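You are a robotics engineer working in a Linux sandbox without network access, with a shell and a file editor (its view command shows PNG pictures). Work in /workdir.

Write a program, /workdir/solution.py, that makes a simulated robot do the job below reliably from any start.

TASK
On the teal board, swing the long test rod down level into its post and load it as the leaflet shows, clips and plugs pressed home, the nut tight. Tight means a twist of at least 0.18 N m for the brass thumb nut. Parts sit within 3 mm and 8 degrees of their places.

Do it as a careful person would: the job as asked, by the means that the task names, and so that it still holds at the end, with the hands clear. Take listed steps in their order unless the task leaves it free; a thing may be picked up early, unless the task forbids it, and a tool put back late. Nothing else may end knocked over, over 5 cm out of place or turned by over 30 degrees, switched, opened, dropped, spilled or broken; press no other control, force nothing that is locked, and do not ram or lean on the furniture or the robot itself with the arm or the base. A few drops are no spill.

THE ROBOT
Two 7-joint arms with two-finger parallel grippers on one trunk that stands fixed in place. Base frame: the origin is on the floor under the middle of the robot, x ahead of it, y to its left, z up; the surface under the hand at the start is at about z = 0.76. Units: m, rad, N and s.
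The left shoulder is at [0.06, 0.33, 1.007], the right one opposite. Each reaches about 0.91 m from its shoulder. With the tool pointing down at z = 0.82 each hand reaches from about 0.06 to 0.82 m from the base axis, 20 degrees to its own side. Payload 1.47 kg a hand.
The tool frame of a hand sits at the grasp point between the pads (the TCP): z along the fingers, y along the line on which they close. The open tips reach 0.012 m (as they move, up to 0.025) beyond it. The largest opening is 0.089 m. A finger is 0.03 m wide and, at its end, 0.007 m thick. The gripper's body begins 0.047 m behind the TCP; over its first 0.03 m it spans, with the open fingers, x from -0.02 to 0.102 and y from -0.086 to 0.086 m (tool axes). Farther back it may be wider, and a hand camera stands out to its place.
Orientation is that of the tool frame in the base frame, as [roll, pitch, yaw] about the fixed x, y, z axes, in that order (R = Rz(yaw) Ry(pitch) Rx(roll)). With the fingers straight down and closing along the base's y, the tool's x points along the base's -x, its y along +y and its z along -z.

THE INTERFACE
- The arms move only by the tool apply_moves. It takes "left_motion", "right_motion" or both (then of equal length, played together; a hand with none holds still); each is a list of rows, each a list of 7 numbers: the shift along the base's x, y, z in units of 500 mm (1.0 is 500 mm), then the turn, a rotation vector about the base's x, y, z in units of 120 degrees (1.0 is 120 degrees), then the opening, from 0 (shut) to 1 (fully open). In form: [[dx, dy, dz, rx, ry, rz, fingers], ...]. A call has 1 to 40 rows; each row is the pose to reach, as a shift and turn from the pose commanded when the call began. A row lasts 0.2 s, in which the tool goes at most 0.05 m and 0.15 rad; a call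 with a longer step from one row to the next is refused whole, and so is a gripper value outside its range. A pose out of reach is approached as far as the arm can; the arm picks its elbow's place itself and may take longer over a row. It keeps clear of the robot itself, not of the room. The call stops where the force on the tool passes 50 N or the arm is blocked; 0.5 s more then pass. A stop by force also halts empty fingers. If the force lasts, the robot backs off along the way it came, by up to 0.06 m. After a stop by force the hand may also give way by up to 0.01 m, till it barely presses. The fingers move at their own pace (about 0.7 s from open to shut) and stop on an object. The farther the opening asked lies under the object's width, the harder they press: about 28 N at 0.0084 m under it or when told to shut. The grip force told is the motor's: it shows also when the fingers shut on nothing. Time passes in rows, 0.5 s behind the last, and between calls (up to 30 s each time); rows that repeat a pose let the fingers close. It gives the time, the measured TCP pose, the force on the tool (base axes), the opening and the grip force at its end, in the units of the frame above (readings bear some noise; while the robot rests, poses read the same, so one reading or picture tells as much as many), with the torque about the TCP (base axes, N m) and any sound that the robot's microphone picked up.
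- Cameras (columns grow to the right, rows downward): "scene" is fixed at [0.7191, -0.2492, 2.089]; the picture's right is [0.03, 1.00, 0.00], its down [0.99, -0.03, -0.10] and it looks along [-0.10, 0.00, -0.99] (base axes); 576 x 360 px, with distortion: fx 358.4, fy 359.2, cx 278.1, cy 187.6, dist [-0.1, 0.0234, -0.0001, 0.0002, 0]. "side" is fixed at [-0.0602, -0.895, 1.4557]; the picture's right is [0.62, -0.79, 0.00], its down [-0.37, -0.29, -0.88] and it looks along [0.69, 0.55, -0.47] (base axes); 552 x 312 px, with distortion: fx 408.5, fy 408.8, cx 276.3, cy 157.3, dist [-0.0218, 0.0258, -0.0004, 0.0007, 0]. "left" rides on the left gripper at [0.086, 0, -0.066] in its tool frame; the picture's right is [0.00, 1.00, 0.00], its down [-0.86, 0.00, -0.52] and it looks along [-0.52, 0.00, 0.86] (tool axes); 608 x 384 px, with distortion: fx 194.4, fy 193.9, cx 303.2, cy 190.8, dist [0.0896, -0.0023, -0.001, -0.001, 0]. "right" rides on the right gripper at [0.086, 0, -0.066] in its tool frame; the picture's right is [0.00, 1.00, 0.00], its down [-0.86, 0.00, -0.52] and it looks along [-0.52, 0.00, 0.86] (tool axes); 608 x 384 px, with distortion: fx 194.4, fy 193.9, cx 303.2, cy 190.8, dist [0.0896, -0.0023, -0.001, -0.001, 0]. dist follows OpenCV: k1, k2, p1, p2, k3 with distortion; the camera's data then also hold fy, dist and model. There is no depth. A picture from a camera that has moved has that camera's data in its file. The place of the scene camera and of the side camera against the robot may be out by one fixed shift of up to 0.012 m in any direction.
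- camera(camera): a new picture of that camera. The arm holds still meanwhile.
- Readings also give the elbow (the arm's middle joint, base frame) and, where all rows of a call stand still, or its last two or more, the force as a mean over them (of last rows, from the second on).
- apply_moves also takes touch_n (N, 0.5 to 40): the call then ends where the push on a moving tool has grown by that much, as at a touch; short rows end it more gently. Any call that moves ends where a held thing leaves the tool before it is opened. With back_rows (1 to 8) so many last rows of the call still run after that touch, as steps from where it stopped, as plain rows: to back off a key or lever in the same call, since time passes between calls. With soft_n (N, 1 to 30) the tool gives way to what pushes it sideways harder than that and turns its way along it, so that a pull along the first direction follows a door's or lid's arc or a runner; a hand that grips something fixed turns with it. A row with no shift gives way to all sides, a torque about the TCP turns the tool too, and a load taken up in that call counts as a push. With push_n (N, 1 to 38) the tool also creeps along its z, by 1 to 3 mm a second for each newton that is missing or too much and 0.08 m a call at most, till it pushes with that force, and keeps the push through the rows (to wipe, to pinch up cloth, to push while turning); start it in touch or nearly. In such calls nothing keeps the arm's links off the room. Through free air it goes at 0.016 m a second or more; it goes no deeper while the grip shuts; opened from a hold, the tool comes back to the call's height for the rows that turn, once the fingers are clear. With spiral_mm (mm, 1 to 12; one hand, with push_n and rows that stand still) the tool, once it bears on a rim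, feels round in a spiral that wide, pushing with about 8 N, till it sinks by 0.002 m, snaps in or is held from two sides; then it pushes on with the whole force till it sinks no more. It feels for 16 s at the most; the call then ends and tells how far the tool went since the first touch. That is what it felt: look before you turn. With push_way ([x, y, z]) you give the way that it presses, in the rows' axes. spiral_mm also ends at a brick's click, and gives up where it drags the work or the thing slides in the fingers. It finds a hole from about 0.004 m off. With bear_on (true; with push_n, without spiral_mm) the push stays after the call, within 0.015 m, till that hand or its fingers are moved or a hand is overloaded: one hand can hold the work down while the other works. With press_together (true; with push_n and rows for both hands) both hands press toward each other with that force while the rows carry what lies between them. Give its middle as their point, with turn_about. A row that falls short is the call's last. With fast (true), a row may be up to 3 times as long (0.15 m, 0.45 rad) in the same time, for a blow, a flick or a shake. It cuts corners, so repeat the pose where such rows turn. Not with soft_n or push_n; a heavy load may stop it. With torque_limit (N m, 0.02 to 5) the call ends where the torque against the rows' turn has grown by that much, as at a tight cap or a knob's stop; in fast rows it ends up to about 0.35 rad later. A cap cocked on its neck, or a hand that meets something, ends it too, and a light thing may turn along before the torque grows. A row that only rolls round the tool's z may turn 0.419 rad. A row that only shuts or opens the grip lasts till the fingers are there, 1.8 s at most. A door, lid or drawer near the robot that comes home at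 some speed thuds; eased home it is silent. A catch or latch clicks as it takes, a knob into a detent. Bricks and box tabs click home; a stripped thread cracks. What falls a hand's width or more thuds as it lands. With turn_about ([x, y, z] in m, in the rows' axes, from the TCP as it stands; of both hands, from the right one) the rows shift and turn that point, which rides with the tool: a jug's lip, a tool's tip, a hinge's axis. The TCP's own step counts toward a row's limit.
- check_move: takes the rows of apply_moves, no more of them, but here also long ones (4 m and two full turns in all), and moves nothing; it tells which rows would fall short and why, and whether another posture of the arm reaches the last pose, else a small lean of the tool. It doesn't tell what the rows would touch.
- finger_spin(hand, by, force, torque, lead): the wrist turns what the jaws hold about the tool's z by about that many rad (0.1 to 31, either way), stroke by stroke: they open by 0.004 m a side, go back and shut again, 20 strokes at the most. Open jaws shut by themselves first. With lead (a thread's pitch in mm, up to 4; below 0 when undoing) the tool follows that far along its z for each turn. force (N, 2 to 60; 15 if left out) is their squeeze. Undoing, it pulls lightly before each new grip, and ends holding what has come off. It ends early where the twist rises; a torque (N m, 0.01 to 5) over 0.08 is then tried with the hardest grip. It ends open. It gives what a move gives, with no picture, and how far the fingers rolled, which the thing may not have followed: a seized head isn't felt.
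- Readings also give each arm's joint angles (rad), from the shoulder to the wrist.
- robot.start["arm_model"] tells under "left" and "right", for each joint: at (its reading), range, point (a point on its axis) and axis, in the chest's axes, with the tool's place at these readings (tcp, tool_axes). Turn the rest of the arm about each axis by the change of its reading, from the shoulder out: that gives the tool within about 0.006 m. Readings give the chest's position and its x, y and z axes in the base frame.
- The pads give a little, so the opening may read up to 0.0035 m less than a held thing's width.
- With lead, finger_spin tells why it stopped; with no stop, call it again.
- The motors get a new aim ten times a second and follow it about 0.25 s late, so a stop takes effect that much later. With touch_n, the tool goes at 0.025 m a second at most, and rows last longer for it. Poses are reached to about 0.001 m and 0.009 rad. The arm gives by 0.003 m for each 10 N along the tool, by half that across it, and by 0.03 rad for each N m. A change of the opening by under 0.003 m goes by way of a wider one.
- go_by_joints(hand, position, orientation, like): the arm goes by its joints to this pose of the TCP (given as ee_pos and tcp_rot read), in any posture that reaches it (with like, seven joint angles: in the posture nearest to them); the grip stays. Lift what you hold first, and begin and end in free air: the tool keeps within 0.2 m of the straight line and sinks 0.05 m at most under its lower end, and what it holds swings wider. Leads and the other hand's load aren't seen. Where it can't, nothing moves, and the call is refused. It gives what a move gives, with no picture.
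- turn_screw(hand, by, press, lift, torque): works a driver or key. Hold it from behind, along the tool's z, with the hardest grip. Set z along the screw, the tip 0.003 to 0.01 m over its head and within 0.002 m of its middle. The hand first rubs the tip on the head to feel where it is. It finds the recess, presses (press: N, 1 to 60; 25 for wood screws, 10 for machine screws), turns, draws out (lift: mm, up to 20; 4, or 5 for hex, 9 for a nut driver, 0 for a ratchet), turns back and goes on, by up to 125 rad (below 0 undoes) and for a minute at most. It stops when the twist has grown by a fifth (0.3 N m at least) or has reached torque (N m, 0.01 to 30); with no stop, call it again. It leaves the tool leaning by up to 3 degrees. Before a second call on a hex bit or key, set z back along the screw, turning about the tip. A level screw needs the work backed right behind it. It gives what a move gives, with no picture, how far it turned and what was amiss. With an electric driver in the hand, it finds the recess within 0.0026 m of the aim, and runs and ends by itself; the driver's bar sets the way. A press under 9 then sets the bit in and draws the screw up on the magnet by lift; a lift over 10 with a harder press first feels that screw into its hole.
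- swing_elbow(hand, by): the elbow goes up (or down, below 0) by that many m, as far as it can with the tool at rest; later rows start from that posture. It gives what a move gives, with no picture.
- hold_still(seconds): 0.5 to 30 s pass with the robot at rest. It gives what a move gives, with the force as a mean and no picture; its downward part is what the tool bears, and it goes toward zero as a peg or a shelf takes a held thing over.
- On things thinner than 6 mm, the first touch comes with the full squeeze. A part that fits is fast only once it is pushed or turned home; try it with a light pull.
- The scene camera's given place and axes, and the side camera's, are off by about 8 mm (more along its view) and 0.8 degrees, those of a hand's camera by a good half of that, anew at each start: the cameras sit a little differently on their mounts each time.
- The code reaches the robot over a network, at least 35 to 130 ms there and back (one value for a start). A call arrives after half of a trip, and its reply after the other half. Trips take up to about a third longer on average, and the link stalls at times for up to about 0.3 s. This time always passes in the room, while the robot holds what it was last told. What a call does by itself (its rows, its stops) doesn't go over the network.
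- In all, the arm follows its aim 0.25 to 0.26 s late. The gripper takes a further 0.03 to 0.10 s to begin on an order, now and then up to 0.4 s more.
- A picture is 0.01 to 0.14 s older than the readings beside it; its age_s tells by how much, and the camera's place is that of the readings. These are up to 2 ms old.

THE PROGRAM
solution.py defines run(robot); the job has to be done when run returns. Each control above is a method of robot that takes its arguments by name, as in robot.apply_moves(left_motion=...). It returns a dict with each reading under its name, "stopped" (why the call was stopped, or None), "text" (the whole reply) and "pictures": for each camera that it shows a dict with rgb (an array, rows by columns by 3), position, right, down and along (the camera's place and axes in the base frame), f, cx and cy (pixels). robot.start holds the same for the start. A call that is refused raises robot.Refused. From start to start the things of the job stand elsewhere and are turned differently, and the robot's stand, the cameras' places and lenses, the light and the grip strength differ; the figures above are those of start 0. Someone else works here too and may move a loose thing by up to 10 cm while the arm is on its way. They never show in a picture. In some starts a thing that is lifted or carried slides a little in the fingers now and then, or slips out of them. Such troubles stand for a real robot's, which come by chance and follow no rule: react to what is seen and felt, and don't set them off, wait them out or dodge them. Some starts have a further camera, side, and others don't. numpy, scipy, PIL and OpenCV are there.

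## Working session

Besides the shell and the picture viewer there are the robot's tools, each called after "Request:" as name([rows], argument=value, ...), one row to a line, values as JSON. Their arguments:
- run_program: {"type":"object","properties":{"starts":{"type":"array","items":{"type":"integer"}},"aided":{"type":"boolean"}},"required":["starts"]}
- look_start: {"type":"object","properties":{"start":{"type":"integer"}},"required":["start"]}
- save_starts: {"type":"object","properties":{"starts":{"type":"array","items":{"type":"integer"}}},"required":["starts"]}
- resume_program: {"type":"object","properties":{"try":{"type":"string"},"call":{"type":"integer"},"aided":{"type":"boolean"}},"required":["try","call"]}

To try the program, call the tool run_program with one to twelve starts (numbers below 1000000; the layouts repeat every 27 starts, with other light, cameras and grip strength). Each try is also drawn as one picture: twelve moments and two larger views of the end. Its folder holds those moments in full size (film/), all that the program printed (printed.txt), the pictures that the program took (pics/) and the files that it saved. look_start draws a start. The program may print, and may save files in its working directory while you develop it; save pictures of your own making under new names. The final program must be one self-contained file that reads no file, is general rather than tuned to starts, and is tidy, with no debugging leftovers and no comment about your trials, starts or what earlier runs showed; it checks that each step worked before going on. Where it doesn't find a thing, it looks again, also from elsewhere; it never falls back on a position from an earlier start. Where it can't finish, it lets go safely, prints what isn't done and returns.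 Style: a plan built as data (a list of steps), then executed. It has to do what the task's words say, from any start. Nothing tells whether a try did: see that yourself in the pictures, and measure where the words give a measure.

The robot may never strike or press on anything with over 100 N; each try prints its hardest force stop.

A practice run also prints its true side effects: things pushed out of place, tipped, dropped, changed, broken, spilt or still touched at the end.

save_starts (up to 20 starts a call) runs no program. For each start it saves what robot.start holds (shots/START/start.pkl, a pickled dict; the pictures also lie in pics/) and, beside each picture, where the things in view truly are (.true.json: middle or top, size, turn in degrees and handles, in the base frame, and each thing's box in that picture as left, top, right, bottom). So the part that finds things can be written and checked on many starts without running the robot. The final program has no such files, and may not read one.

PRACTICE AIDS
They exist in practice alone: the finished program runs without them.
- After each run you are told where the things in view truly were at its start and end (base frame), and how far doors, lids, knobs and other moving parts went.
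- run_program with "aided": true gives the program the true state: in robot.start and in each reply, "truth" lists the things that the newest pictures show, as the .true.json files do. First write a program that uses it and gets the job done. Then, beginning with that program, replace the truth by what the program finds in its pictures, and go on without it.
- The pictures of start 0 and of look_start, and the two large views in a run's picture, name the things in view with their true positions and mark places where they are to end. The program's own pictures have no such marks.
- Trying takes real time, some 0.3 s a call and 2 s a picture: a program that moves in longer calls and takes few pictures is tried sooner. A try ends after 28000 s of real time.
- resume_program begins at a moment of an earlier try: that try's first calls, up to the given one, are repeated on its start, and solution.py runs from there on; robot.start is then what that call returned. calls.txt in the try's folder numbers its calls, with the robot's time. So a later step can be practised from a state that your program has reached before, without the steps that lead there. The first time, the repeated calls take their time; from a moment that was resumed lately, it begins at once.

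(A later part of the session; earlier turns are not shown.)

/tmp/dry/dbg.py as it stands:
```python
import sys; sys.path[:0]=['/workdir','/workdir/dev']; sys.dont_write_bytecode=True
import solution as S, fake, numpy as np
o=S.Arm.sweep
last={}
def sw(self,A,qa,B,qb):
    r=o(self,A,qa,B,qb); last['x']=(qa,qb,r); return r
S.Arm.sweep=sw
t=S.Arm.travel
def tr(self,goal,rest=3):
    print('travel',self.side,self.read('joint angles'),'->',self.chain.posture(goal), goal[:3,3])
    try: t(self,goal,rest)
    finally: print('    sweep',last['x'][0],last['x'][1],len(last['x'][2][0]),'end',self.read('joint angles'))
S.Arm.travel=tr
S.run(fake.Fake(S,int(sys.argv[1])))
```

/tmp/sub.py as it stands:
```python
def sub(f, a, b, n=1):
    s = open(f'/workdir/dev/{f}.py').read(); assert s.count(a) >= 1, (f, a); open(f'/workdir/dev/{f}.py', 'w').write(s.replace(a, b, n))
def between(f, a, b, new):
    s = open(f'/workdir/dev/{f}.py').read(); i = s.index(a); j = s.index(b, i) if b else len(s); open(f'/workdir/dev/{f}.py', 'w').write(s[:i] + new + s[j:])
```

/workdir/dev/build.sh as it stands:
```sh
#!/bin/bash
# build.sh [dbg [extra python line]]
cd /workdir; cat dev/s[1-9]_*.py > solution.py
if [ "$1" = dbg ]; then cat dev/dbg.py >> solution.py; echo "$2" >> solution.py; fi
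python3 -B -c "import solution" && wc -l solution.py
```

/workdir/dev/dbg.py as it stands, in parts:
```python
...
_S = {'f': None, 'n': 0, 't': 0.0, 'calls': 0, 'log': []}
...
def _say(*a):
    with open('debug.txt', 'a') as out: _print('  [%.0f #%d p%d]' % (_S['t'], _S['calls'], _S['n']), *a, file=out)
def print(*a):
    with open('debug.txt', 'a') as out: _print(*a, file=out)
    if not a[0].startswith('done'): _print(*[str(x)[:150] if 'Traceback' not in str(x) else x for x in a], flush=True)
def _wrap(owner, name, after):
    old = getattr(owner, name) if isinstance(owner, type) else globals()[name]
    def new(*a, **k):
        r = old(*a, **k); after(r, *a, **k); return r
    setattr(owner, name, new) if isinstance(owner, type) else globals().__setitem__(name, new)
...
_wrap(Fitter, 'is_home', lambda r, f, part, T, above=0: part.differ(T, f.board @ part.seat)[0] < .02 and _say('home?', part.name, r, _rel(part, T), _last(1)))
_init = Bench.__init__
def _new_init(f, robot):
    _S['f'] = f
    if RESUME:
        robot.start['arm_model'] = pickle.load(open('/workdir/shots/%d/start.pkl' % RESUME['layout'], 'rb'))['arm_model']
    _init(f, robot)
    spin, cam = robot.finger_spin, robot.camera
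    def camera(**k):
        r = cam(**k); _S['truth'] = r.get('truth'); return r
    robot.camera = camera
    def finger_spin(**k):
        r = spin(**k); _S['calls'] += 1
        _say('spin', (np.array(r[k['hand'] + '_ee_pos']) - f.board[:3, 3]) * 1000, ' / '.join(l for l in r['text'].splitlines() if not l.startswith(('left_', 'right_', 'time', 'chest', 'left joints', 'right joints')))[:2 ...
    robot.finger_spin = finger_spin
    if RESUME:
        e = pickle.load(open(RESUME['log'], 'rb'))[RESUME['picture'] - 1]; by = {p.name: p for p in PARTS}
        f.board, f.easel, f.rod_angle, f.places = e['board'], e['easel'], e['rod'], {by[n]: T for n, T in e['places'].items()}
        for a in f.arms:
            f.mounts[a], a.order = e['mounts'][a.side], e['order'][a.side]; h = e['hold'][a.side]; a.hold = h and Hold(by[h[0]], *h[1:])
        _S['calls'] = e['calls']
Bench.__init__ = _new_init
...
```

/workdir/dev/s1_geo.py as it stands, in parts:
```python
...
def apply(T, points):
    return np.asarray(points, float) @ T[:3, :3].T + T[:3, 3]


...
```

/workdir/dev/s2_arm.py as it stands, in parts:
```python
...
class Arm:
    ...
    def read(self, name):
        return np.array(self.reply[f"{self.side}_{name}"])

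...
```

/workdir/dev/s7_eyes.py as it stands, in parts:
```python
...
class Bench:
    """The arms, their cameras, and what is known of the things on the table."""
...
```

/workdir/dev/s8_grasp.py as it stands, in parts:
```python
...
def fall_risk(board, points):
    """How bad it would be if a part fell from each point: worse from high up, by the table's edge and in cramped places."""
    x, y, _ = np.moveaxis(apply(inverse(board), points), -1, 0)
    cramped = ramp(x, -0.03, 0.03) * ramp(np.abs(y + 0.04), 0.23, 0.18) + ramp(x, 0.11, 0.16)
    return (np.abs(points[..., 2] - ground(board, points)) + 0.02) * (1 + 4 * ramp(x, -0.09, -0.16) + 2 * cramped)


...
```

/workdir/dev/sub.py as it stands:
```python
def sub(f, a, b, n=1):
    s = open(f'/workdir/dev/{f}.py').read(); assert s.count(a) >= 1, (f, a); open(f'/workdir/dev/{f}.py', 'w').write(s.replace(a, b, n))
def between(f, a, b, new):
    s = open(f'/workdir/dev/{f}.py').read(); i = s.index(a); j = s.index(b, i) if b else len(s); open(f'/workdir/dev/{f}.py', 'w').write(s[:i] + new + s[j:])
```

```bash
cd /workdir; ls runs | grep -E "start(3|30|57|84|111|138|165|192)$"; ls runs/*start57* ; cat dev/m3.py; cat dev/g1.py | head -30
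```

```text
003_start3
010_start57
calls.txt
data.pk
film
film.png
pics
printed.txt
solution.py
exec(open('/workdir/dev/data.py').read())
d = dataset(int(sys.argv[1]))
cv2.imwrite('/workdir/view/a.png', grid([draw(p, [(BOARD, d['board'])] if len(sys.argv) > 2 else [], zoom=1) for p in d['pics'] if p.name == 'ov'], 3))
cv2.imwrite('/workdir/view/b.png', grid([label(draw(p, [], p.truth[TRUE[[q for q in PARTS if q.name == p.name][0]]]['centre'], (150, 150), zoom=2), p.name) for p in d['pics'] if p.name not in ('ov', 'start')], 5))
exec(open('/workdir/dev/data.py').read())
import time
out = {**pickle.load(open('/workdir/dev/closea.pk', 'rb')), **pickle.load(open('/workdir/dev/closeb.pk', 'rb'))}
def world(n):
    d = dataset(n); start = pickle.load(open(f'/workdir/shots/{n % 27}/start.pkl', 'rb'))
    b = Bench(types.SimpleNamespace(start=start)); b.board = B = d['board']; b.easel = inverse(B) @ d['leaflet'] @ EASEL
    b.places = {p: out[n, p.name][0] for p in PARTS if (n, p.name) in out}; b.places[POST] = B @ POST_IN_HOLDER
    if n == 73: b.places[SADDLE] = resting(SADDLE, B, (pose(apply(B, [.192, .069, .77])) @ turn(Z, 60) @ turn(X, 90) @ pose(-SADDLE.middle))[None])[0]
    if n in (57, 61): b.places[NUT] = NUT.overturned(b.places[NUT])
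    return b
if __name__ == '__main__':
  for n in [int(a) for a in sys.argv[1:]] or ALL:
    b = world(n); B = b.board; line = f'{n % 27:2d}'; t0 = time.time()
    for part in PARTS:
        b.rod_angle = 54.8 if part is POST else 0
        if part in b.places:
            T = b.places[part]; tilt = np.degrees(np.arccos(min(1, T[2, 2]))); txt = ''
            for k in range(4):
                try: c, last = plan_move(b.arms, part, T, B, b.boxes(part))
                except Trouble: txt += ' NONE!!'; break
                txt += f' {c.arm.side[0]}{c.cost:.1f}({c.grasp.kind[0]},{c.grasp.kind[1]})'; T = c.goal
                if last: break
            else: txt += ' LOOP!!'
            if k or 'NONE' in txt or c.cost > 3.5: line += f' | {part.name.split()[-1 if "weight" not in part.name[3:] else 0][:3]} t{tilt:.0f}' + txt
        b.places[part] = B @ part.seat
    print(line, f'{time.time() - t0:.0f}s', flush=True)
```

Request:
look_start(start=3)

```text
time: 0.0
left_ee_pos: [0.401, 0.2314, 1.1092]
left_tcp_rot: [3.141, 0.0, -3.142]
left_wrist_force: [-0.6, -0.2, 0.0]
left_ft_torque: [0.01, -0.03, 0.0]
left_opening: 0.0887
left_finger_force: 0.1
left_joint angles: [0.942, -0.476, -0.49, 2.023, -0.218, 1.546, -2.637]
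left_elbow: [0.0277, 0.4208, 1.289]
right_ee_pos: [0.3832, -0.0801, 1.0985]
right_tcp_rot: [-3.142, 0.0, 3.142]
right_wrist_force: [0.1, 0.5, 0.3]
right_ft_torque: [-0.04, 0.01, -0.03]
right_opening: 0.0887
right_finger_force: 0.1
right_joint angles: [0.74, -0.232, -0.072, 1.906, -0.016, 1.466, -2.468]
right_elbow: [0.0502, -0.3438, 1.3056]
chest position: [0.0003, 0.0, 1.0071]
chest axes: [[1.0, 0.0, 0.0], [0.0, 1.0, 0.0], [0.0, 0.0, 1.0]]
pictures: runs/022_start3/pics/000_scene.png, runs/022_start3/pics/000_right.png, runs/022_start3/pics/000_left.png, runs/022_start3/pics/000_side.png
```

```bash
cd /workdir; python3 dev/m3.py 57; python3 -c "
import cv2
a=cv2.imread('/workdir/runs/022_start3/pics/000_side.png'); print(a.shape)"
```

```text
(312, 552, 3)
```

View /workdir/view/a.png

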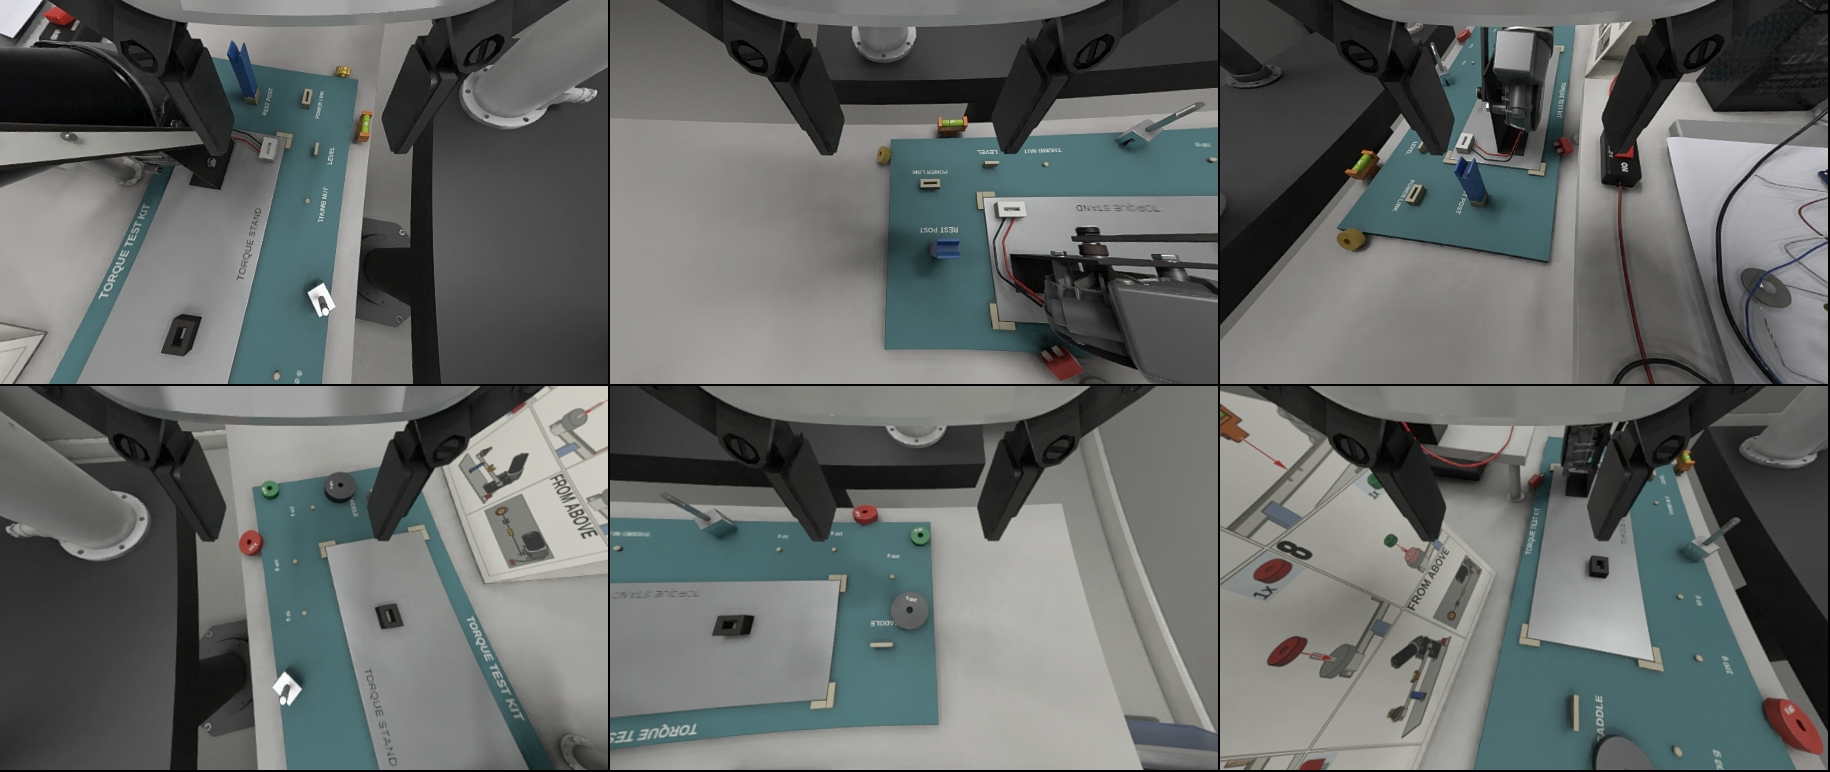

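View /workdir/view/b.png

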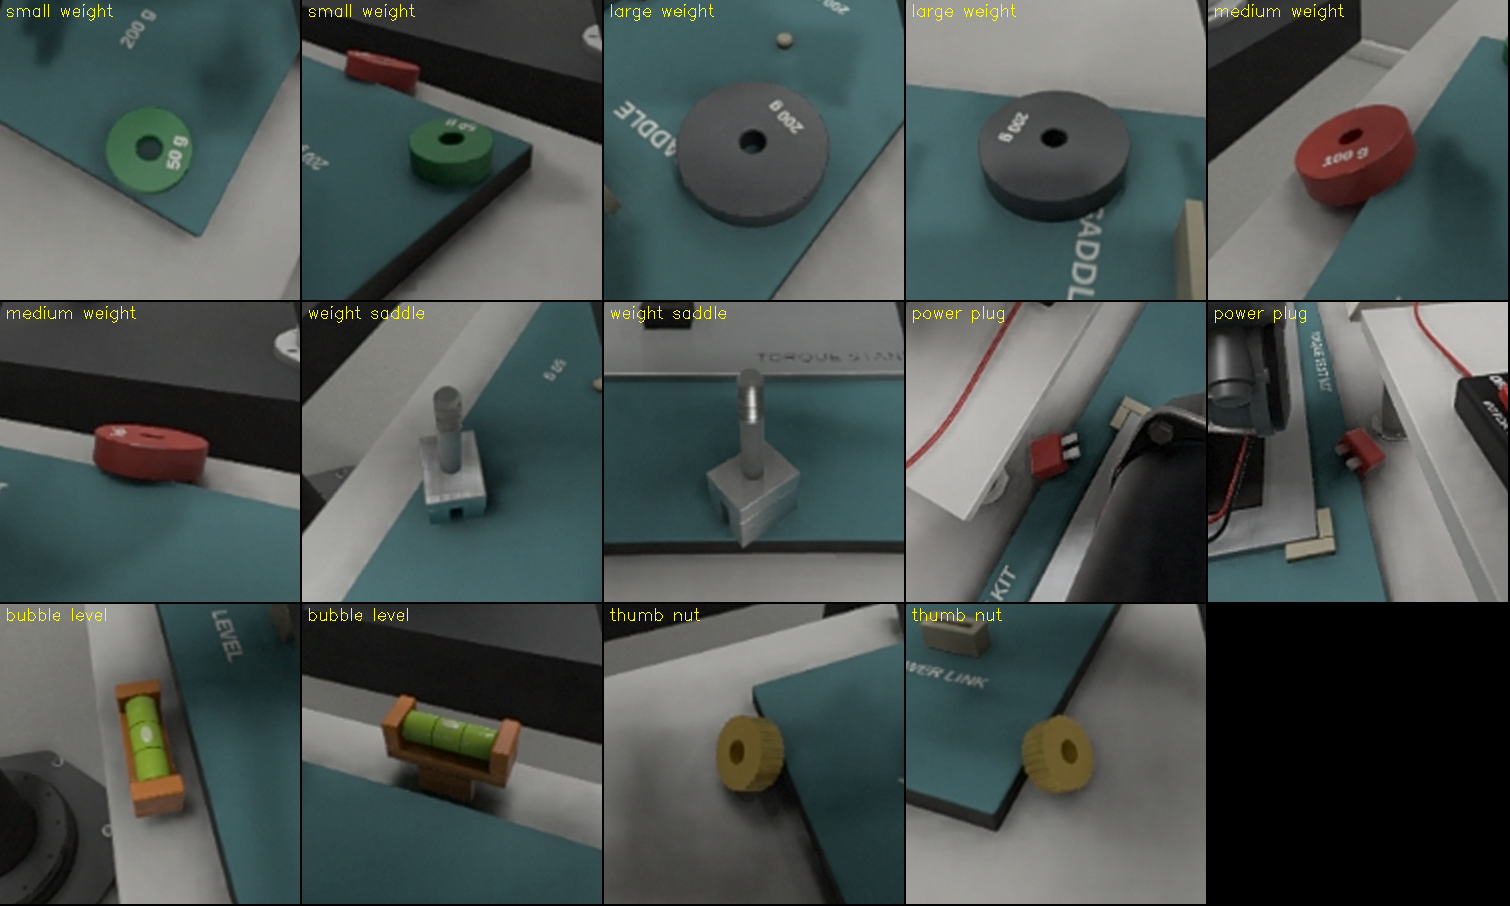

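```bash
cd /workdir; python3 - <<'EOF'
exec(open('/workdir/dev/sub.py').read())
s=open('/workdir/dev/dbg.py').read()
s=s.replace("""    robot.finger_spin = finger_spin
""","""    robot.finger_spin = finger_spin
    swing = robot.swing_elbow
    def swing_elbow(**k):
        a = getattr(f, k['hand']); q, T, el = a.read('joint angles'), a.tool, a.read('elbow'); r = swing(**k); _S['calls'] += 1
        _say('swing', k['hand'], 'by %.0f got %.0f' % (k['by'] * 1000, 1000 * (r[k['hand'] + '_elbow'][2] - el[2])), q, np.array(r[k['hand'] + '_joint angles']), 'moved %.1f' % (1000 * np.linalg.norm(r[k['hand'] + '_ee_pos'] - T[:3, 3])), 'dt %.1f' % (r['time'] - a.reply['time']), bool(a.hold), r['stopped'], r['text'].splitlines()[0][:90]); return r
    robot.swing_elbow = swing_elbow
""")
s=s.replace("_init = Bench.__init__","""_wrap(None, 'low_route', lambda r, *a: r or _say('NO LOW ROUTE'))
_wrap(Arm, 'route', lambda r, arm, goal, pref: arm.hold and _say('route', r and '%d rows, risk max %.2f' % (len(r), fall_risk(_S['f'].board, np.array([apply(T @ arm.hold.T, arm.hold.part.middle) for T in r])).max())))
_init = Bench.__init__""")
open('/workdir/dev/dbg.py','w').write(s)
EOF
dev/build.sh dbg
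```

```text
2165 solution.py
```

Request:
run_program(starts=[197,199,213,212,194,193,198,215,192,208], aided=true)

```text
start 197: the program ran to its end; ended at 1325 s after 489 calls; force stops 0; side effects: none; picture: runs/023_start197/film.png
truly, at the start (base frame, m): large test weight middle [0.434, 0.103, 0.778], turned 167.0 degrees; medium test weight middle [0.416, 0.343, 0.777], turned -76.0 degrees; small test weight middle [0.535, 0.446, 0.765], turned 33.0 degrees; forked rest post middle [0.575, -0.19, 0.814], turned -90.0 degrees; weight saddle middle [0.691, 0.462, 0.771], turned 177.0 degrees; brass thumb nut middle [0.46, -0.062, 0.779], turned -170.0 degrees; clip-on bubble level middle [0.425, 0.042, 0.786], turned -19.0 degrees; power link plug middle [0.599, -0.243, 0.778], turned 165.0 degrees; long test rod middle [0.565, 0.02, 0.977], turned to 54.8 degrees (shut 0.0, open 55.0); torque stand middle [0.58, 0.07, 0.882], turned -90.0 degrees; torque test kit board middle [0.545, 0.07, 0.775], turned -90.0 degrees; red motor switch middle [0.738, -0.161, 0.878], turned to 12.0 degrees (shut -12.0, open 12.0); black switch box middle [0.738, -0.16, 0.865], turned -90.0 degrees; red battery lead middle [0.793, 0.0, 0.88]; red crocodile clip middle [0.859, -0.028, 0.963], turned -85.0 degrees
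truly, at the end (base frame, m): large test weight middle [0.565, 0.215, 0.879], turned 135.0 degrees; medium test weight middle [0.565, 0.214, 0.891], turned 163.0 degrees; small test weight middle [0.566, 0.215, 0.901], turned 15.0 degrees; forked rest post middle [0.565, 0.144, 0.82], turned -90.0 degrees; weight saddle middle [0.565, 0.214, 0.884], turned 90.0 degrees; brass thumb nut middle [0.565, 0.215, 0.913], turned 57.0 degrees; clip-on bubble level middle [0.565, 0.074, 0.868], turned 90.0 degrees; power link plug middle [0.525, -0.096, 0.798], turned 91.0 degrees
truly, parts that move: long test rod turns from 0 (shut) to 55 (open) degrees: 54.8 at the start, -0.1 to 54.8 on the way, -0.1 at the end; red motor switch turns from -12 (shut) to 12 (open) degrees: 12 at the start, 12 to 12 on the way, 12 at the end; yellow pointer turns from 0 (shut) to 140 (open) degrees: 97 at the start, 97 to 97 on the way, 97 at the end

start 199: the program ran to its end; ended at 1175 s after 433 calls; force stops 0; side effects: none; picture: runs/023_start199/film.png
truly, at the start (base frame, m): large test weight middle [0.647, 0.232, 0.778], turned -17.0 degrees; medium test weight middle [0.446, -0.101, 0.777], turned -82.0 degrees; small test weight middle [0.443, 0.274, 0.777], turned -153.0 degrees; forked rest post middle [0.575, -0.29, 0.814], turned -90.0 degrees; weight saddle middle [0.577, 0.289, 0.807], turned 32.0 degrees; brass thumb nut middle [0.415, 0.042, 0.779], turned -109.0 degrees; clip-on bubble level middle [0.661, -0.338, 0.786], turned 46.0 degrees; power link plug middle [0.387, -0.022, 0.778], turned 73.0 degrees; long test rod middle [0.565, -0.08, 0.977], turned to 54.8 degrees (shut 0.0, open 55.0); torque stand middle [0.58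, -0.03, 0.882], turned -90.0 degrees
truly, at the end (base frame, m): large test weight middle [0.566, 0.115, 0.879], turned -17.0 degrees; medium test weight middle [0.565, 0.115, 0.891], turned 176.0 degrees; small test weight middle [0.565, 0.115, 0.901], turned -178.0 degrees; forked rest post middle [0.565, 0.045, 0.82], turned -90.0 degrees; weight saddle middle [0.565, 0.115, 0.884], turned -90.0 degrees; brass thumb nut middle [0.565, 0.115, 0.913], turned -80.0 degrees; clip-on bubble level middle [0.565, -0.025, 0.868], turned 90.0 degrees; power link plug middle [0.525, -0.195, 0.798], turned -90.0 degrees
truly, parts that move: long test rod turns from 0 (shut) to 55 (open) degrees: 54.8 at the start, -0.1 to 54.8 on the way, -0.1 at the end; red motor switch turns from -12 (shut) to 12 (open) degrees: 12 at the start, 12 to 12 on the way, 12 at the end; yellow pointer turns from 0 (shut) to 140 (open) degrees: 97 at the start, 97 to 97 on the way, 97 at the end

start 213: the program ran to its end; ended at 1298 s after 493 calls; force stops 0; side effects: none; picture: runs/023_start213/film.png
truly, at the start (base frame, m): large test weight middle [0.679, 0.261, 0.774], turned -82.0 degrees; medium test weight middle [0.469, 0.164, 0.777], turned -32.0 degrees; small test weight middle [0.521, -0.213, 0.777], turned -94.0 degrees; forked rest post middle [0.625, -0.34, 0.814], turned -90.0 degrees; weight saddle middle [0.553, 0.245, 0.807], turned 163.0 degrees; brass thumb nut middle [0.744, -0.063, 0.772], turned -134.0 degrees; clip-on bubble level middle [0.501, -0.074, 0.786], turned 53.0 degrees; power link plug middle [0.696, -0.35, 0.778], turned -94.0 degrees; long test rod middle [0.615, -0.13, 0.977], turned to 54.8 degrees (shut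 0.0, open 55.0); torque stand middle [0.63, -0.08, 0.882], turned -90.0 degrees
truly, at the end (base frame, m): large test weight middle [0.614, 0.065, 0.879], turned 119.0 degrees; medium test weight middle [0.615, 0.066, 0.891], turned -153.0 degrees; small test weight middle [0.615, 0.066, 0.901], turned 30.0 degrees; forked rest post middle [0.615, -0.005, 0.82], turned -89.0 degrees; weight saddle middle [0.615, 0.065, 0.884], turned 90.0 degrees; brass thumb nut middle [0.615, 0.065, 0.913], turned -136.0 degrees; clip-on bubble level middle [0.615, -0.075, 0.868], turned 90.0 degrees; power link plug middle [0.575, -0.246, 0.799], turned 92.0 degrees
truly, parts that move: long test rod turns from 0 (shut) to 55 (open) degrees: 54.8 at the start, -0.1 to 54.8 on the way, -0.1 at the end; red motor switch turns from -12 (shut) to 12 (open) degrees: 12 at the start, 12 to 12 on the way, 12 at the end; yellow pointer turns from 0 (shut) to 140 (open) degrees: 97 at the start, 97 to 97 on the way, 97 at the end

start 212: the program ran to its end; ended at 1084 s after 411 calls; force stops 0; side effects: none; picture: runs/023_start212/film.png
truly, at the start (base frame, m): large test weight middle [0.351, 0.32, 0.777], turned 78.0 degrees; medium test weight middle [0.543, 0.372, 0.777], turned -57.0 degrees; small test weight middle [0.378, 0.224, 0.777], turned 31.0 degrees; forked rest post middle [0.525, -0.19, 0.814], turned -90.0 degrees; weight saddle middle [0.618, 0.334, 0.807], turned 155.0 degrees; brass thumb nut middle [0.365, 0.025, 0.779], turned -65.0 degrees; clip-on bubble level middle [0.622, -0.201, 0.786], turned 125.0 degrees; power link plug middle [0.492, -0.201, 0.778], turned 116.0 degrees; long test rod middle [0.515, 0.02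, 0.977], turned to 54.8 degrees (shut 0.0, open 55.0); torque stand middle [0.53, 0.07, 0.882], turned -90.0 degrees; torque test kit board middle [0.495, 0.07, 0.775], turned -90.0 degrees; red motor switch middle [0.688, -0.161, 0.878], turned to 12.0 degrees (shut -12.0, open 12.0); black switch box middle [0.688, -0.16, 0.865], turned -90.0 degrees; red battery lead middle [0.743, 0.0, 0.88]
truly, at the end (base frame, m): large test weight middle [0.515, 0.215, 0.879], turned -17.0 degrees; medium test weight middle [0.516, 0.215, 0.891], turned -7.0 degrees; small test weight middle [0.515, 0.215, 0.901], turned -55.0 degrees; forked rest post middle [0.515, 0.145, 0.82], turned -89.0 degrees; weight saddle middle [0.515, 0.215, 0.884], turned 90.0 degrees; brass thumb nut middle [0.515, 0.215, 0.913], turned -149.0 degrees; clip-on bubble level middle [0.515, 0.075, 0.868], turned 90.0 degrees; power link plug middle [0.475, -0.096, 0.798], turned 91.0 degrees
truly, parts that move: long test rod turns from 0 (shut) to 55 (open) degrees: 54.8 at the start, -0.1 to 54.8 on the way, -0.1 at the end; red motor switch turns from -12 (shut) to 12 (open) degrees: 12 at the start, 12 to 12 on the way, 12 at the end; yellow pointer turns from 0 (shut) to 140 (open) degrees: 97 at the start, 97 to 97 on the way, 97 at the end

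start 194: the program ran to its end; ended at 1175 s after 454 calls; force stops 0; side effects: none; picture: runs/023_start194/film.png
truly, at the start (base frame, m): large test weight middle [0.604, 0.177, 0.778], turned 108.0 degrees; medium test weight middle [0.389, 0.206, 0.775], turned -104.0 degrees; small test weight middle [0.351, 0.111, 0.775], turned 75.0 degrees; forked rest post middle [0.525, -0.39, 0.814], turned -90.0 degrees; weight saddle middle [0.49, 0.151, 0.807], turned -103.0 degrees; brass thumb nut middle [0.378, -0.394, 0.779], turned -139.0 degrees; clip-on bubble level middle [0.426, -0.446, 0.786], turned 41.0 degrees; power link plug middle [0.523, -0.466, 0.778], turned -28.0 degrees; long test rod middle [0.515, -0.18, 0.977], turned to 54.8 degrees (shut 0.0, open 55.0); torque stand middle [0.53, -0.13, 0.882], turned -90.0 degrees; torque test kit board middle [0.495, -0.13, 0.775], turned -90.0 degrees
truly, at the end (base frame, m): large test weight middle [0.515, 0.015, 0.879], turned 150.0 degrees; medium test weight middle [0.515, 0.015, 0.891], turned 135.0 degrees; small test weight middle [0.515, 0.015, 0.901], turned 97.0 degrees; forked rest post middle [0.515, -0.055, 0.82], turned 90.0 degrees; weight saddle middle [0.515, 0.015, 0.884], turned 90.0 degrees; brass thumb nut middle [0.515, 0.015, 0.913], turned -131.0 degrees; clip-on bubble level middle [0.515, -0.125, 0.868], turned -91.0 degrees; power link plug middle [0.475, -0.296, 0.799], turned -90.0 degrees
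truly, parts that move: long test rod turns from 0 (shut) to 55 (open) degrees: 54.8 at the start, -0.1 to 54.8 on the way, -0.1 at the end; red motor switch turns from -12 (shut) to 12 (open) degrees: 12 at the start, 12 to 12 on the way, 12 at the end; yellow pointer turns from 0 (shut) to 140 (open) degrees: 97 at the start, 97 to 97 on the way, 97 at the end
trouble (put the small weight on it): the small weight slipped out of the fingers

start 193: the program ran to its end; ended at 1296 s after 492 calls; force stops 0; side effects: none; picture: runs/023_start193/film.png
truly, at the start (base frame, m): large test weight middle [0.488, 0.348, 0.766], turned 45.0 degrees; medium test weight middle [0.321, 0.208, 0.777], turned -94.0 degrees; small test weight middle [0.362, -0.11, 0.777], turned 180.0 degrees; forked rest post middle [0.475, -0.29, 0.814], turned -90.0 degrees; weight saddle middle [0.321, 0.283, 0.807], turned -32.0 degrees; brass thumb nut middle [0.375, -0.062, 0.779], turned -40.0 degrees; clip-on bubble level middle [0.289, 0.084, 0.774], turned -95.0 degrees; power link plug middle [0.314, -0.37, 0.774], turned 81.0 degrees; long test rod middle [0.465, -0.08, 0.977], turned to 54.8 degrees (shut 0.0, open 55.0); torque stand middle [0.48, -0.03, 0.882], turned -90.0 degrees; torque test kit board middle [0.445, -0.03, 0.775], turned -90.0 degrees; red battery lead middle [0.693, -0.1, 0.88]; red motor switch middle [0.638, -0.261, 0.878], turned to 12.0 degrees (shut -12.0, open 12.0); red crocodile clip middle [0.759, -0.128, 0.963], turned -85.0 degrees; black switch box middle [0.638, -0.26, 0.865], turned -90.0 degrees; torque test leaflet middle [0.735, 0.261, 0.893], turned -93.0 degrees
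truly, at the end (base frame, m): large test weight middle [0.465, 0.114, 0.879], turned -91.0 degrees; medium test weight middle [0.465, 0.115, 0.891], turned 126.0 degrees; small test weight middle [0.465, 0.115, 0.901], turned -119.0 degrees; forked rest post middle [0.465, 0.045, 0.82], turned -90.0 degrees; weight saddle middle [0.465, 0.115, 0.884], turned 90.0 degrees; brass thumb nut middle [0.465, 0.115, 0.913], turned 77.0 degrees; clip-on bubble level middle [0.465, -0.025, 0.868], turned -90.0 degrees; power link plug middle [0.425, -0.196, 0.798], turned 91.0 degrees
truly, parts that move: long test rod turns from 0 (shut) to 55 (open) degrees: 54.8 at the start, -0.1 to 54.8 on the way, -0.1 at the end; red motor switch turns from -12 (shut) to 12 (open) degrees: 12 at the start, 12 to 12 on the way, 12 at the end; yellow pointer turns from 0 (shut) to 140 (open) degrees: 97 at the start, 97 to 97 on the way, 97 at the end
trouble (put the medium weight on it): the medium weight slipped out of the fingers

start 198: the program ran to its end; ended at 1137 s after 445 calls; force stops 0; side effects: none; picture: runs/023_start198/film.png
truly, at the start (base frame, m): large test weight middle [0.64, 0.328, 0.778], turned -110.0 degrees; medium test weight middle [0.392, 0.056, 0.772], turned 12.0 degrees; small test weight middle [0.388, 0.3, 0.765], turned 18.0 degrees; forked rest post middle [0.575, -0.19, 0.814], turned -90.0 degrees; weight saddle middle [0.441, 0.347, 0.807], turned -52.0 degrees; brass thumb nut middle [0.521, -0.216, 0.779], turned 88.0 degrees; clip-on bubble level middle [0.61, -0.252, 0.786], turned 145.0 degrees; power link plug middle [0.447, -0.006, 0.778], turned -176.0 degrees; long test rod middle [0.565, 0.02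, 0.977], turned to 54.8 degrees (shut 0.0, open 55.0); torque stand middle [0.58, 0.07, 0.882], turned -90.0 degrees; torque test kit board middle [0.545, 0.07, 0.775], turned -90.0 degrees; red motor switch middle [0.738, -0.161, 0.878], turned to 12.0 degrees (shut -12.0, open 12.0); black switch box middle [0.738, -0.16, 0.865], turned -90.0 degrees; red battery lead middle [0.793, 0.0, 0.88]; red crocodile clip middle [0.859, -0.028, 0.963], turned -85.0 degrees
truly, at the end (base frame, m): large test weight middle [0.565, 0.214, 0.879], turned -95.0 degrees; medium test weight middle [0.564, 0.214, 0.891], turned 30.0 degrees; small test weight middle [0.565, 0.215, 0.901], turned 7.0 degrees; forked rest post middle [0.565, 0.145, 0.82], turned -90.0 degrees; weight saddle middle [0.565, 0.215, 0.884], turned -90.0 degrees; brass thumb nut middle [0.565, 0.215, 0.913], turned 69.0 degrees; clip-on bubble level middle [0.565, 0.075, 0.868], turned 90.0 degrees; power link plug middle [0.525, -0.096, 0.798], turned 91.0 degrees
truly, parts that move: long test rod turns from 0 (shut) to 55 (open) degrees: 54.8 at the start, -0.1 to 54.8 on the way, -0.1 at the end; red motor switch turns from -12 (shut) to 12 (open) degrees: 12 at the start, 12 to 12 on the way, 12 at the end; yellow pointer turns from 0 (shut) to 140 (open) degrees: 97 at the start, 97 to 97 on the way, 97 at the end

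start 215: the program ran to its end; ended at 1212 s after 444 calls; force stops 0; side effects: none; picture: runs/023_start215/film.png
truly, at the start (base frame, m): large test weight middle [0.454, 0.346, 0.778], turned 171.0 degrees; medium test weight middle [0.432, 0.276, 0.777], turned 96.0 degrees; small test weight middle [0.441, 0.111, 0.777], turned -56.0 degrees; forked rest post middle [0.575, -0.19, 0.814], turned -90.0 degrees; weight saddle middle [0.54, 0.308, 0.807], turned -52.0 degrees; brass thumb nut middle [0.447, -0.248, 0.779], turned 27.0 degrees; clip-on bubble level middle [0.392, -0.231, 0.774], turned -48.0 degrees; power link plug middle [0.655, -0.201, 0.778], turned 19.0 degrees; long test rod middle [0.565, 0.02, 0.977], turned to 54.8 degrees (shut 0.0, open 55.0); torque stand middle [0.58, 0.07, 0.882], turned -90.0 degrees; torque test kit board middle [0.545, 0.07, 0.775], turned -90.0 degrees; red motor switch middle [0.738, -0.16, 0.878], turned to 12.0 degrees (shut -12.0, open 12.0)
truly, at the end (base frame, m): large test weight middle [0.565, 0.214, 0.879], turned 118.0 degrees; medium test weight middle [0.565, 0.214, 0.891], turned 78.0 degrees; small test weight middle [0.565, 0.215, 0.901], turned 96.0 degrees; forked rest post middle [0.565, 0.145, 0.82], turned -90.0 degrees; weight saddle middle [0.565, 0.215, 0.884], turned 90.0 degrees; brass thumb nut middle [0.565, 0.215, 0.913], turned -176.0 degrees; clip-on bubble level middle [0.565, 0.075, 0.868], turned -90.0 degrees; power link plug middle [0.525, -0.096, 0.798], turned 91.0 degrees
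truly, parts that move: long test rod turns from 0 (shut) to 55 (open) degrees: 54.8 at the start, -0.1 to 54.8 on the way, -0.1 at the end; red motor switch turns from -12 (shut) to 12 (open) degrees: 12 at the start, 12 to 12 on the way, 12 at the end; yellow pointer turns from 0 (shut) to 140 (open) degrees: 97 at the start, 97 to 97 on the way, 97 at the end

start 192: the program ran to its end; ended at 1271 s after 435 calls; force stops 0; side effects: none; picture: runs/023_start192/film.png
truly, at the start (base frame, m): large test weight middle [0.451, 0.316, 0.778], turned -99.0 degrees; medium test weight middle [0.292, 0.244, 0.772], turned 30.0 degrees; small test weight middle [0.335, 0.333, 0.777], turned -71.0 degrees; forked rest post middle [0.475, -0.24, 0.814], turned -90.0 degrees; weight saddle middle [0.319, 0.037, 0.807], turned 128.0 degrees; brass thumb nut middle [0.334, -0.319, 0.772], turned 179.0 degrees; clip-on bubble level middle [0.287, -0.213, 0.774], turned 90.0 degrees; power link plug middle [0.587, -0.119, 0.779], turned 124.0 degrees; long test rod middle [0.465, -0.03, 0.977], turned to 54.8 degrees (shut 0.0, open 55.0); torque stand middle [0.48, 0.02, 0.882], turned -90.0 degrees; torque test kit board middle [0.445, 0.02, 0.775], turned -90.0 degrees; torque test leaflet middle [0.732, 0.321, 0.893], turned -94.0 degrees
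truly, at the end (base frame, m): large test weight middle [0.465, 0.165, 0.879], turned 113.0 degrees; medium test weight middle [0.465, 0.166, 0.891], turned -93.0 degrees; small test weight middle [0.465, 0.165, 0.901], turned -91.0 degrees; forked rest post middle [0.465, 0.095, 0.82], turned -90.0 degrees; weight saddle middle [0.465, 0.165, 0.884], turned 90.0 degrees; brass thumb nut middle [0.465, 0.165, 0.913], turned -69.0 degrees; clip-on bubble level middle [0.465, 0.025, 0.868], turned 90.0 degrees; power link plug middle [0.588, -0.119, 0.778], turned 125.0 degrees
truly, parts that move: long test rod turns from 0 (shut) to 55 (open) degrees: 54.8 at the start, -0.1 to 54.8 on the way, -0.1 at the end; red motor switch turns from -12 (shut) to 12 (open) degrees: 12 at the start, 12 to 12 on the way, 12 at the end; yellow pointer turns from 0 (shut) to 140 (open) degrees: 97 at the start, 97 to 97 on the way, 97 at the end
trouble (put the large weight on the saddle): the large weight slipped out of the fingers
trouble (press the power plug into its socket): no hand can get at the power plug
trouble (press the power plug into its socket): no hand can get at the power plug
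trouble (press the power plug into its socket): no hand can get at the power plug
trouble (press the power plug into its socket): no hand can get at the power plug
trouble (press the power plug into its socket): no hand can get at the power plug
trouble (press the power plug into its socket): no hand can get at the power plug
trouble (press the power plug into its socket): no hand can get at the power plug
trouble (press the power plug into its socket): no hand can get at the power plug
trouble (press the power plug into its socket): no hand can get at the power plug
trouble (press the power plug into its socket): no hand can get at the power plug
NOT DONE: press the power plug into its socket

start 208: the program ran to its end; ended at 2049 s after 821 calls; force stops 0; side effects: none; picture: runs/023_start208/film.png
truly, at the start (base frame, m): large test weight middle [0.507, 0.205, 0.778], turned -170.0 degrees; medium test weight middle [0.343, -0.096, 0.773], turned 138.0 degrees; small test weight middle [0.345, 0.208, 0.772], turned -1.0 degrees; forked rest post middle [0.525, -0.34, 0.814], turned -90.0 degrees; weight saddle middle [0.687, -0.011, 0.771], turned -93.0 degrees; brass thumb nut middle [0.419, -0.374, 0.779], turned -71.0 degrees; clip-on bubble level middle [0.539, -0.432, 0.768], turned -70.0 degrees; power link plug middle [0.632, -0.271, 0.779], turned -110.0 degrees; long test rod middle [0.515, -0.13, 0.977], turned to 54.8 degrees (shut 0.0, open 55.0); torque stand middle [0.53, -0.08, 0.882], turned -90.0 degrees; torque test kit board middle [0.495, -0.08, 0.775], turned -90.0 degrees
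truly, at the end (base frame, m): large test weight middle [0.515, 0.064, 0.879], turned -171.0 degrees; medium test weight middle [0.515, 0.064, 0.891], turned 107.0 degrees; small test weight middle [0.515, 0.065, 0.901], turned -138.0 degrees; forked rest post middle [0.515, -0.005, 0.82], turned 90.0 degrees; weight saddle middle [0.515, 0.065, 0.884], turned 90.0 degrees; brass thumb nut middle [0.515, 0.065, 0.913], turned 98.0 degrees; clip-on bubble level middle [0.515, -0.075, 0.868], turned 90.0 degrees; power link plug middle [0.475, -0.246, 0.798], turned 88.0 degrees
truly, parts that move: long test rod turns from 0 (shut) to 55 (open) degrees: 54.8 at the start, -0.1 to 54.8 on the way, -0.1 at the end; red motor switch turns from -12 (shut) to 12 (open) degrees: 12 at the start, 12 to 12 on the way, 12 at the end; yellow pointer turns from 0 (shut) to 140 (open) degrees: 97 at the start, 97 to 97 on the way, 97 at the end
trouble (clip the bubble level onto the rod): the bubble level slipped out of the fingers
trouble (clip the saddle onto the rod's end): the weight saddle slipped out of the fingers
trouble (clip the saddle onto the rod's end): the fingers shut to 0 mm instead of 72
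trouble (clip the saddle onto the rod's end): the weight saddle sits badly in the fingers
trouble (clip the saddle onto the rod's end): the weight saddle does not stay put in the fingers
trouble (put the thumb nut on the pin): the thumb nut slipped out of the fingers
trouble (press the power plug into its socket): the power plug slipped out of the fingers
```

```bash
cd /workdir; cp solution.py dev/sol_023.py; grep -h "swing " runs/023_*/debug.txt | grep -v "done" | cut -c1-230 | head -40; echo; grep -c "swing [lr]" runs/023_*/debug.txt; grep -c "NO LOW" runs/023_*/debug.txt; grep -h "route" runs/023_*/debug.txt | awk '{print $NF}' | sort -n | tail -8
```

```text
  [4 #4 p2] swing left by 54 got 50 [ 0.35 -1.12 -0.5   2.44 -0.45  1.75 -1.54] [-0.33 -0.92 -0.17  2.47 -0.14  1.58 -2.  ] moved 0.1 dt 1.5 False None time: 5.7
  [24 #13 p5] swing right by 27 got 22 [ 0.08 -1.01 -0.39  2.46 -0.33  1.66 -1.74] [-0.36 -0.92 -0.15  2.47 -0.13  1.58 -2.03] moved 0.7 dt 1.3 False None time: 25.7
  [83 #29 p10] swing right by 16 got 14 [-0.08 -0.97 -0.32  2.46 -0.26  1.62 -1.84] [-0.33 -0.92 -0.17  2.47 -0.13  1.59 -2.01] moved 0.6 dt 1.1 False None time: 83.8
  [95 #32 p10] swing left by 22 got 18 [ 0.61  0.83  0.72  1.3  -0.97  1.16  1.51] [ 0.84  0.72  0.33  1.33 -0.67  1.02  1.4 ] moved 0.5 dt 1.3 False None time: 96.4
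  [161 #65 p15] swing left by 66 got 62 [ 0.45 -1.17 -0.53  2.43 -0.5   1.8  -1.48] [-0.28 -0.92 -0.2   2.47 -0.16  1.59 -1.98] moved 1.3 dt 1.5 False None time: 162.6
  [218 #86 p16] swing right by 31 got 24 [ 0.13 -1.03 -0.41  2.45 -0.35  1.68 -1.7 ] [-0.3  -0.92 -0.19  2.47 -0.15  1.59 -1.99] moved 0.5 dt 1.3 False None time: 219.7
  [321 #132 p26] swing left by 56 got 50 [ 0.37 -1.13 -0.5   2.44 -0.46  1.76 -1.52] [-0.3  -0.92 -0.18  2.47 -0.15  1.59 -1.99] moved 0.2 dt 1.4 False None time: 322.2
  [518 #228 p44] swing left by 31 got 32 [ 0.13 -1.03 -0.41  2.46 -0.35  1.67 -1.7 ] [-0.3  -0.92 -0.19  2.47 -0.15  1.58 -1.98] moved 0.6 dt 1.4 False None time: 519.4
  [993 #374 p65] swing right by 19 got 14 [-0.03 -0.98 -0.34  2.46 -0.28  1.63 -1.81] [-0.34 -0.92 -0.17  2.47 -0.14  1.58 -2.02] moved 0.4 dt 1.2 False None time: 994.0
  [4 #4 p2] swing left by 41 got 34 [ 0.23 -1.07 -0.46  2.45 -0.4   1.7  -1.64] [-0.33 -0.92 -0.18  2.47 -0.14  1.58 -2.01] moved 0.6 dt 1.4 False None time: 5.4
  [24 #13 p5] swing right by 20 got 16 [-0.02 -0.98 -0.34  2.46 -0.28  1.64 -1.81] [-0.41 -0.91 -0.13  2.46 -0.1   1.58 -2.06] moved 0.5 dt 1.2 False None time: 25.1
  [33 #17 p6] swing left by 19 got 16 [-0.41 -0.68  0.58  2.65  0.44  0.86 -0.14] [-0.11 -0.6   0.3   2.67  0.18  0.8   0.06] moved 0.3 dt 1.2 False None time: 34.5
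  [150 #61 p15] swing left by 51 got 43 [ 0.3  -1.12 -0.48  2.45 -0.44  1.74 -1.57] [-0.3  -0.93 -0.19  2.48 -0.15  1.59 -1.99] moved 1.1 dt 1.4 False None time: 151.6
  [211 #85 p16] swing right by 49 got 42 [ 0.29 -1.1  -0.48  2.44 -0.43  1.73 -1.58] [-0.33 -0.92 -0.18  2.47 -0.14  1.59 -2.  ] moved 0.6 dt 1.4 False None time: 212.6
  [244 #96 p19] swing right by 43 got 37 [-0.61 -0.57  1.77  2.29  0.49  0.7   0.93] [-0.94 -0.23  2.12  2.31 -0.09  0.63  1.35] moved 0.4 dt 1.4 False None time: 245.6
  [325 #134 p27] swing right by 47 got 46 [-1.42 -1.05  2.13  1.17  0.85  1.33  1.35] [-1.77 -0.82  2.83  1.22  0.24  1.15  1.61] moved 0.6 dt 1.4 False None time: 326.0
  [391 #164 p32] swing right by 74 got 42 [-2.66  1.2   2.6   2.43 -0.52  1.81 -1.44] [-3.01  1.03  2.73  2.46 -0.36  1.68 -1.7 ] moved 0.8 dt 1.2 False None time: 392.4
  [489 #207 p41] swing left by 33 got 28 [ 0.14 -1.04 -0.42  2.45 -0.36  1.68 -1.69] [-0.35 -0.92 -0.16  2.47 -0.13  1.58 -2.02] moved 0.5 dt 1.3 False None time: 490.3
  [536 #226 p44] swing right by 76 got 42 [-2.63  1.21  2.6   2.43 -0.52  1.83 -1.42] [-2.99  1.04  2.72  2.45 -0.36  1.68 -1.68] moved 0.6 dt 1.2 False None time: 537.3
  [626 #267 p52] swing left by 23 got 19 [ 0.02 -1.   -0.36  2.45 -0.3   1.66 -1.77] [-0.35 -0.92 -0.16  2.46 -0.13  1.59 -2.03] moved 0.2 dt 1.2 False None time: 626.9
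  [641 #272 p53] swing right by 79 got 49 [-2.62  1.22  2.59  2.42 -0.52  1.84 -1.41] [-3.03  1.03  2.73  2.45 -0.34  1.67 -1.72] moved 0.5 dt 1.2 False None time: 642.4
  [735 #312 p60] swing right by 74 got 45 [-2.67  1.21  2.6   2.44 -0.52  1.82 -1.45] [-3.02  1.04  2.73  2.46 -0.36  1.67 -1.71] moved 1.0 dt 1.3 False None time: 736.5
  [1075 #411 p70] swing left by 15 got 7 [-0.08 -0.96 -0.31  2.46 -0.25  1.62 -1.85] [-0.35 -0.9  -0.16  2.46 -0.13  1.58 -2.02] moved 0.4 dt 1.1 False None time: 1076.1
  [1112 #415 p71] swing right by 78 got 46 [-2.63  1.21  2.59  2.42 -0.53  1.83 -1.43] [-2.98  1.04  2.71  2.45 -0.37  1.68 -1.68] moved 0.6 dt 1.2 False None time: 1113.5
  [1162 #434 p73] swing left by 49 got 46 [-0.35  0.64  1.29  2.16 -0.74  1.1   0.04] [ 0.15  0.27  0.71  2.2  -0.28  0.91 -0.28] moved 0.8 dt 1.4 True None time: 1163.9
  [1278 #487 p80] swing left by 44 got 37 [ 0.3   0.85  0.98  1.51 -0.89  1.14 -1.93] [ 0.69  0.62  0.39  1.55 -0.4   0.94 -2.17] moved 0.4 dt 1.4 False None time: 1279.3
  [4 #4 p2] swing left by 29 got 25 [ 0.11 -1.02 -0.41  2.45 -0.34  1.67 -1.72] [-0.33 -0.92 -0.18  2.47 -0.14  1.58 -2.  ] moved 0.4 dt 1.2 False None time: 5.0
  [24 #13 p5] swing right by 39 got 37 [ 0.21 -1.06 -0.44  2.45 -0.39  1.7  -1.64] [-0.35 -0.92 -0.16  2.47 -0.13  1.58 -2.01] moved 0.2 dt 1.3 False None time: 25.0
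  [201 #85 p16] swing right by 42 got 39 [ 0.23 -1.07 -0.46  2.44 -0.4   1.71 -1.63] [-0.33 -0.92 -0.18  2.46 -0.14  1.59 -2.01] moved 0.9 dt 1.3 False None time: 202.0
  [558 #251 p49] swing left by 20 got 18 [-0.02 -0.98 -0.35  2.46 -0.28  1.63 -1.8 ] [-0.4  -0.91 -0.13  2.47 -0.1   1.57 -2.05] moved 1.0 dt 1.2 False None time: 559.3
  [658 #294 p56] swing right by 19 got 16 [-0.09  0.54  0.94  1.59 -0.45  1.24  0.41] [ 0.15  0.43  0.61  1.6  -0.25  1.19  0.29] moved 1.2 dt 1.2 True None time: 659.2
  [1148 #445 p81] swing left by 135 got 134 [ 0.87 -1.42 -0.58  2.39 -0.66  2.04 -1.14] [-0.32 -0.92 -0.18  2.47 -0.14  1.58 -2.  ] moved 1.1 dt 1.9 False None time: 1150.2
  [4 #4 p2] swing left by 33 got 31 [ 0.14 -1.04 -0.42  2.45 -0.36  1.68 -1.69] [-0.35 -0.91 -0.16  2.47 -0.13  1.58 -2.02] moved 0.6 dt 1.4 False None time: 5.6
  [25 #13 p5] swing right by 24 got 22 [ 0.06 -1.01 -0.37  2.46 -0.32  1.65 -1.75] [-0.3  -0.92 -0.18  2.47 -0.15  1.59 -1.99] moved 1.1 dt 1.3 False None time: 26.1
  [83 #28 p10] swing right by 21 got 16 [ 0.01 -0.99 -0.36  2.46 -0.3   1.63 -1.79] [-0.38 -0.91 -0.14  2.47 -0.12  1.57 -2.04] moved 0.3 dt 1.2 False None time: 84.2
  [93 #31 p10] swing left by 24 got 18 [ 0.46  0.9   0.75  1.22 -1.    1.14  1.38] [ 0.68  0.79  0.34  1.24 -0.67  1.    1.26] moved 0.4 dt 1.3 False None time: 94.6
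  [161 #65 p15] swing left by 31 got 24 [ 0.12 -1.03 -0.41  2.46 -0.35  1.67 -1.71] [-0.31 -0.92 -0.18  2.47 -0.15  1.58 -2.  ] moved 0.7 dt 1.3 False None time: 162.2
  [294 #115 p20] swing right by 28 got 22 [ 0.09 -1.02 -0.4   2.45 -0.33  1.67 -1.74] [-0.35 -0.91 -0.16  2.47 -0.13  1.58 -2.02] moved 0.7 dt 1.3 False None time: 295.5
  [4 #4 p2] swing left by 79 got 72 [ 0.53 -1.21 -0.55  2.42 -0.53  1.84 -1.41] [-0.33 -0.92 -0.17  2.47 -0.14  1.58 -2.  ] moved 0.4 dt 1.6 False None time: 6.0
  [25 #13 p5] swing right by 24 got 19 [ 0.04 -1.   -0.37  2.46 -0.31  1.65 -1.77] [-0.34 -0.92 -0.17  2.47 -0.14  1.58 -2.01] moved 0.1 dt 1.2 False None time: 25.8

runs/023_start192/debug.txt:9
runs/023_start193/debug.txt:17
runs/023_start194/debug.txt:6
runs/023_start197/debug.txt:6
runs/023_start198/debug.txt:7
runs/023_start199/debug.txt:8
runs/023_start208/debug.txt:26
runs/023_start212/debug.txt:8
runs/023_start213/debug.txt:9
runs/023_start215/debug.txt:9
runs/023_start192/debug.txt:0
runs/023_start193/debug.txt:0
runs/023_start194/debug.txt:0
runs/023_start197/debug.txt:0
runs/023_start198/debug.txt:0
runs/023_start199/debug.txt:0
runs/023_start208/debug.txt:0
runs/023_start212/debug.txt:0
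runs/023_start213/debug.txt:0
runs/023_start215/debug.txt:0
0.48
0.48
0.48
0.48
0.48
0.48
0.48
0.48
```

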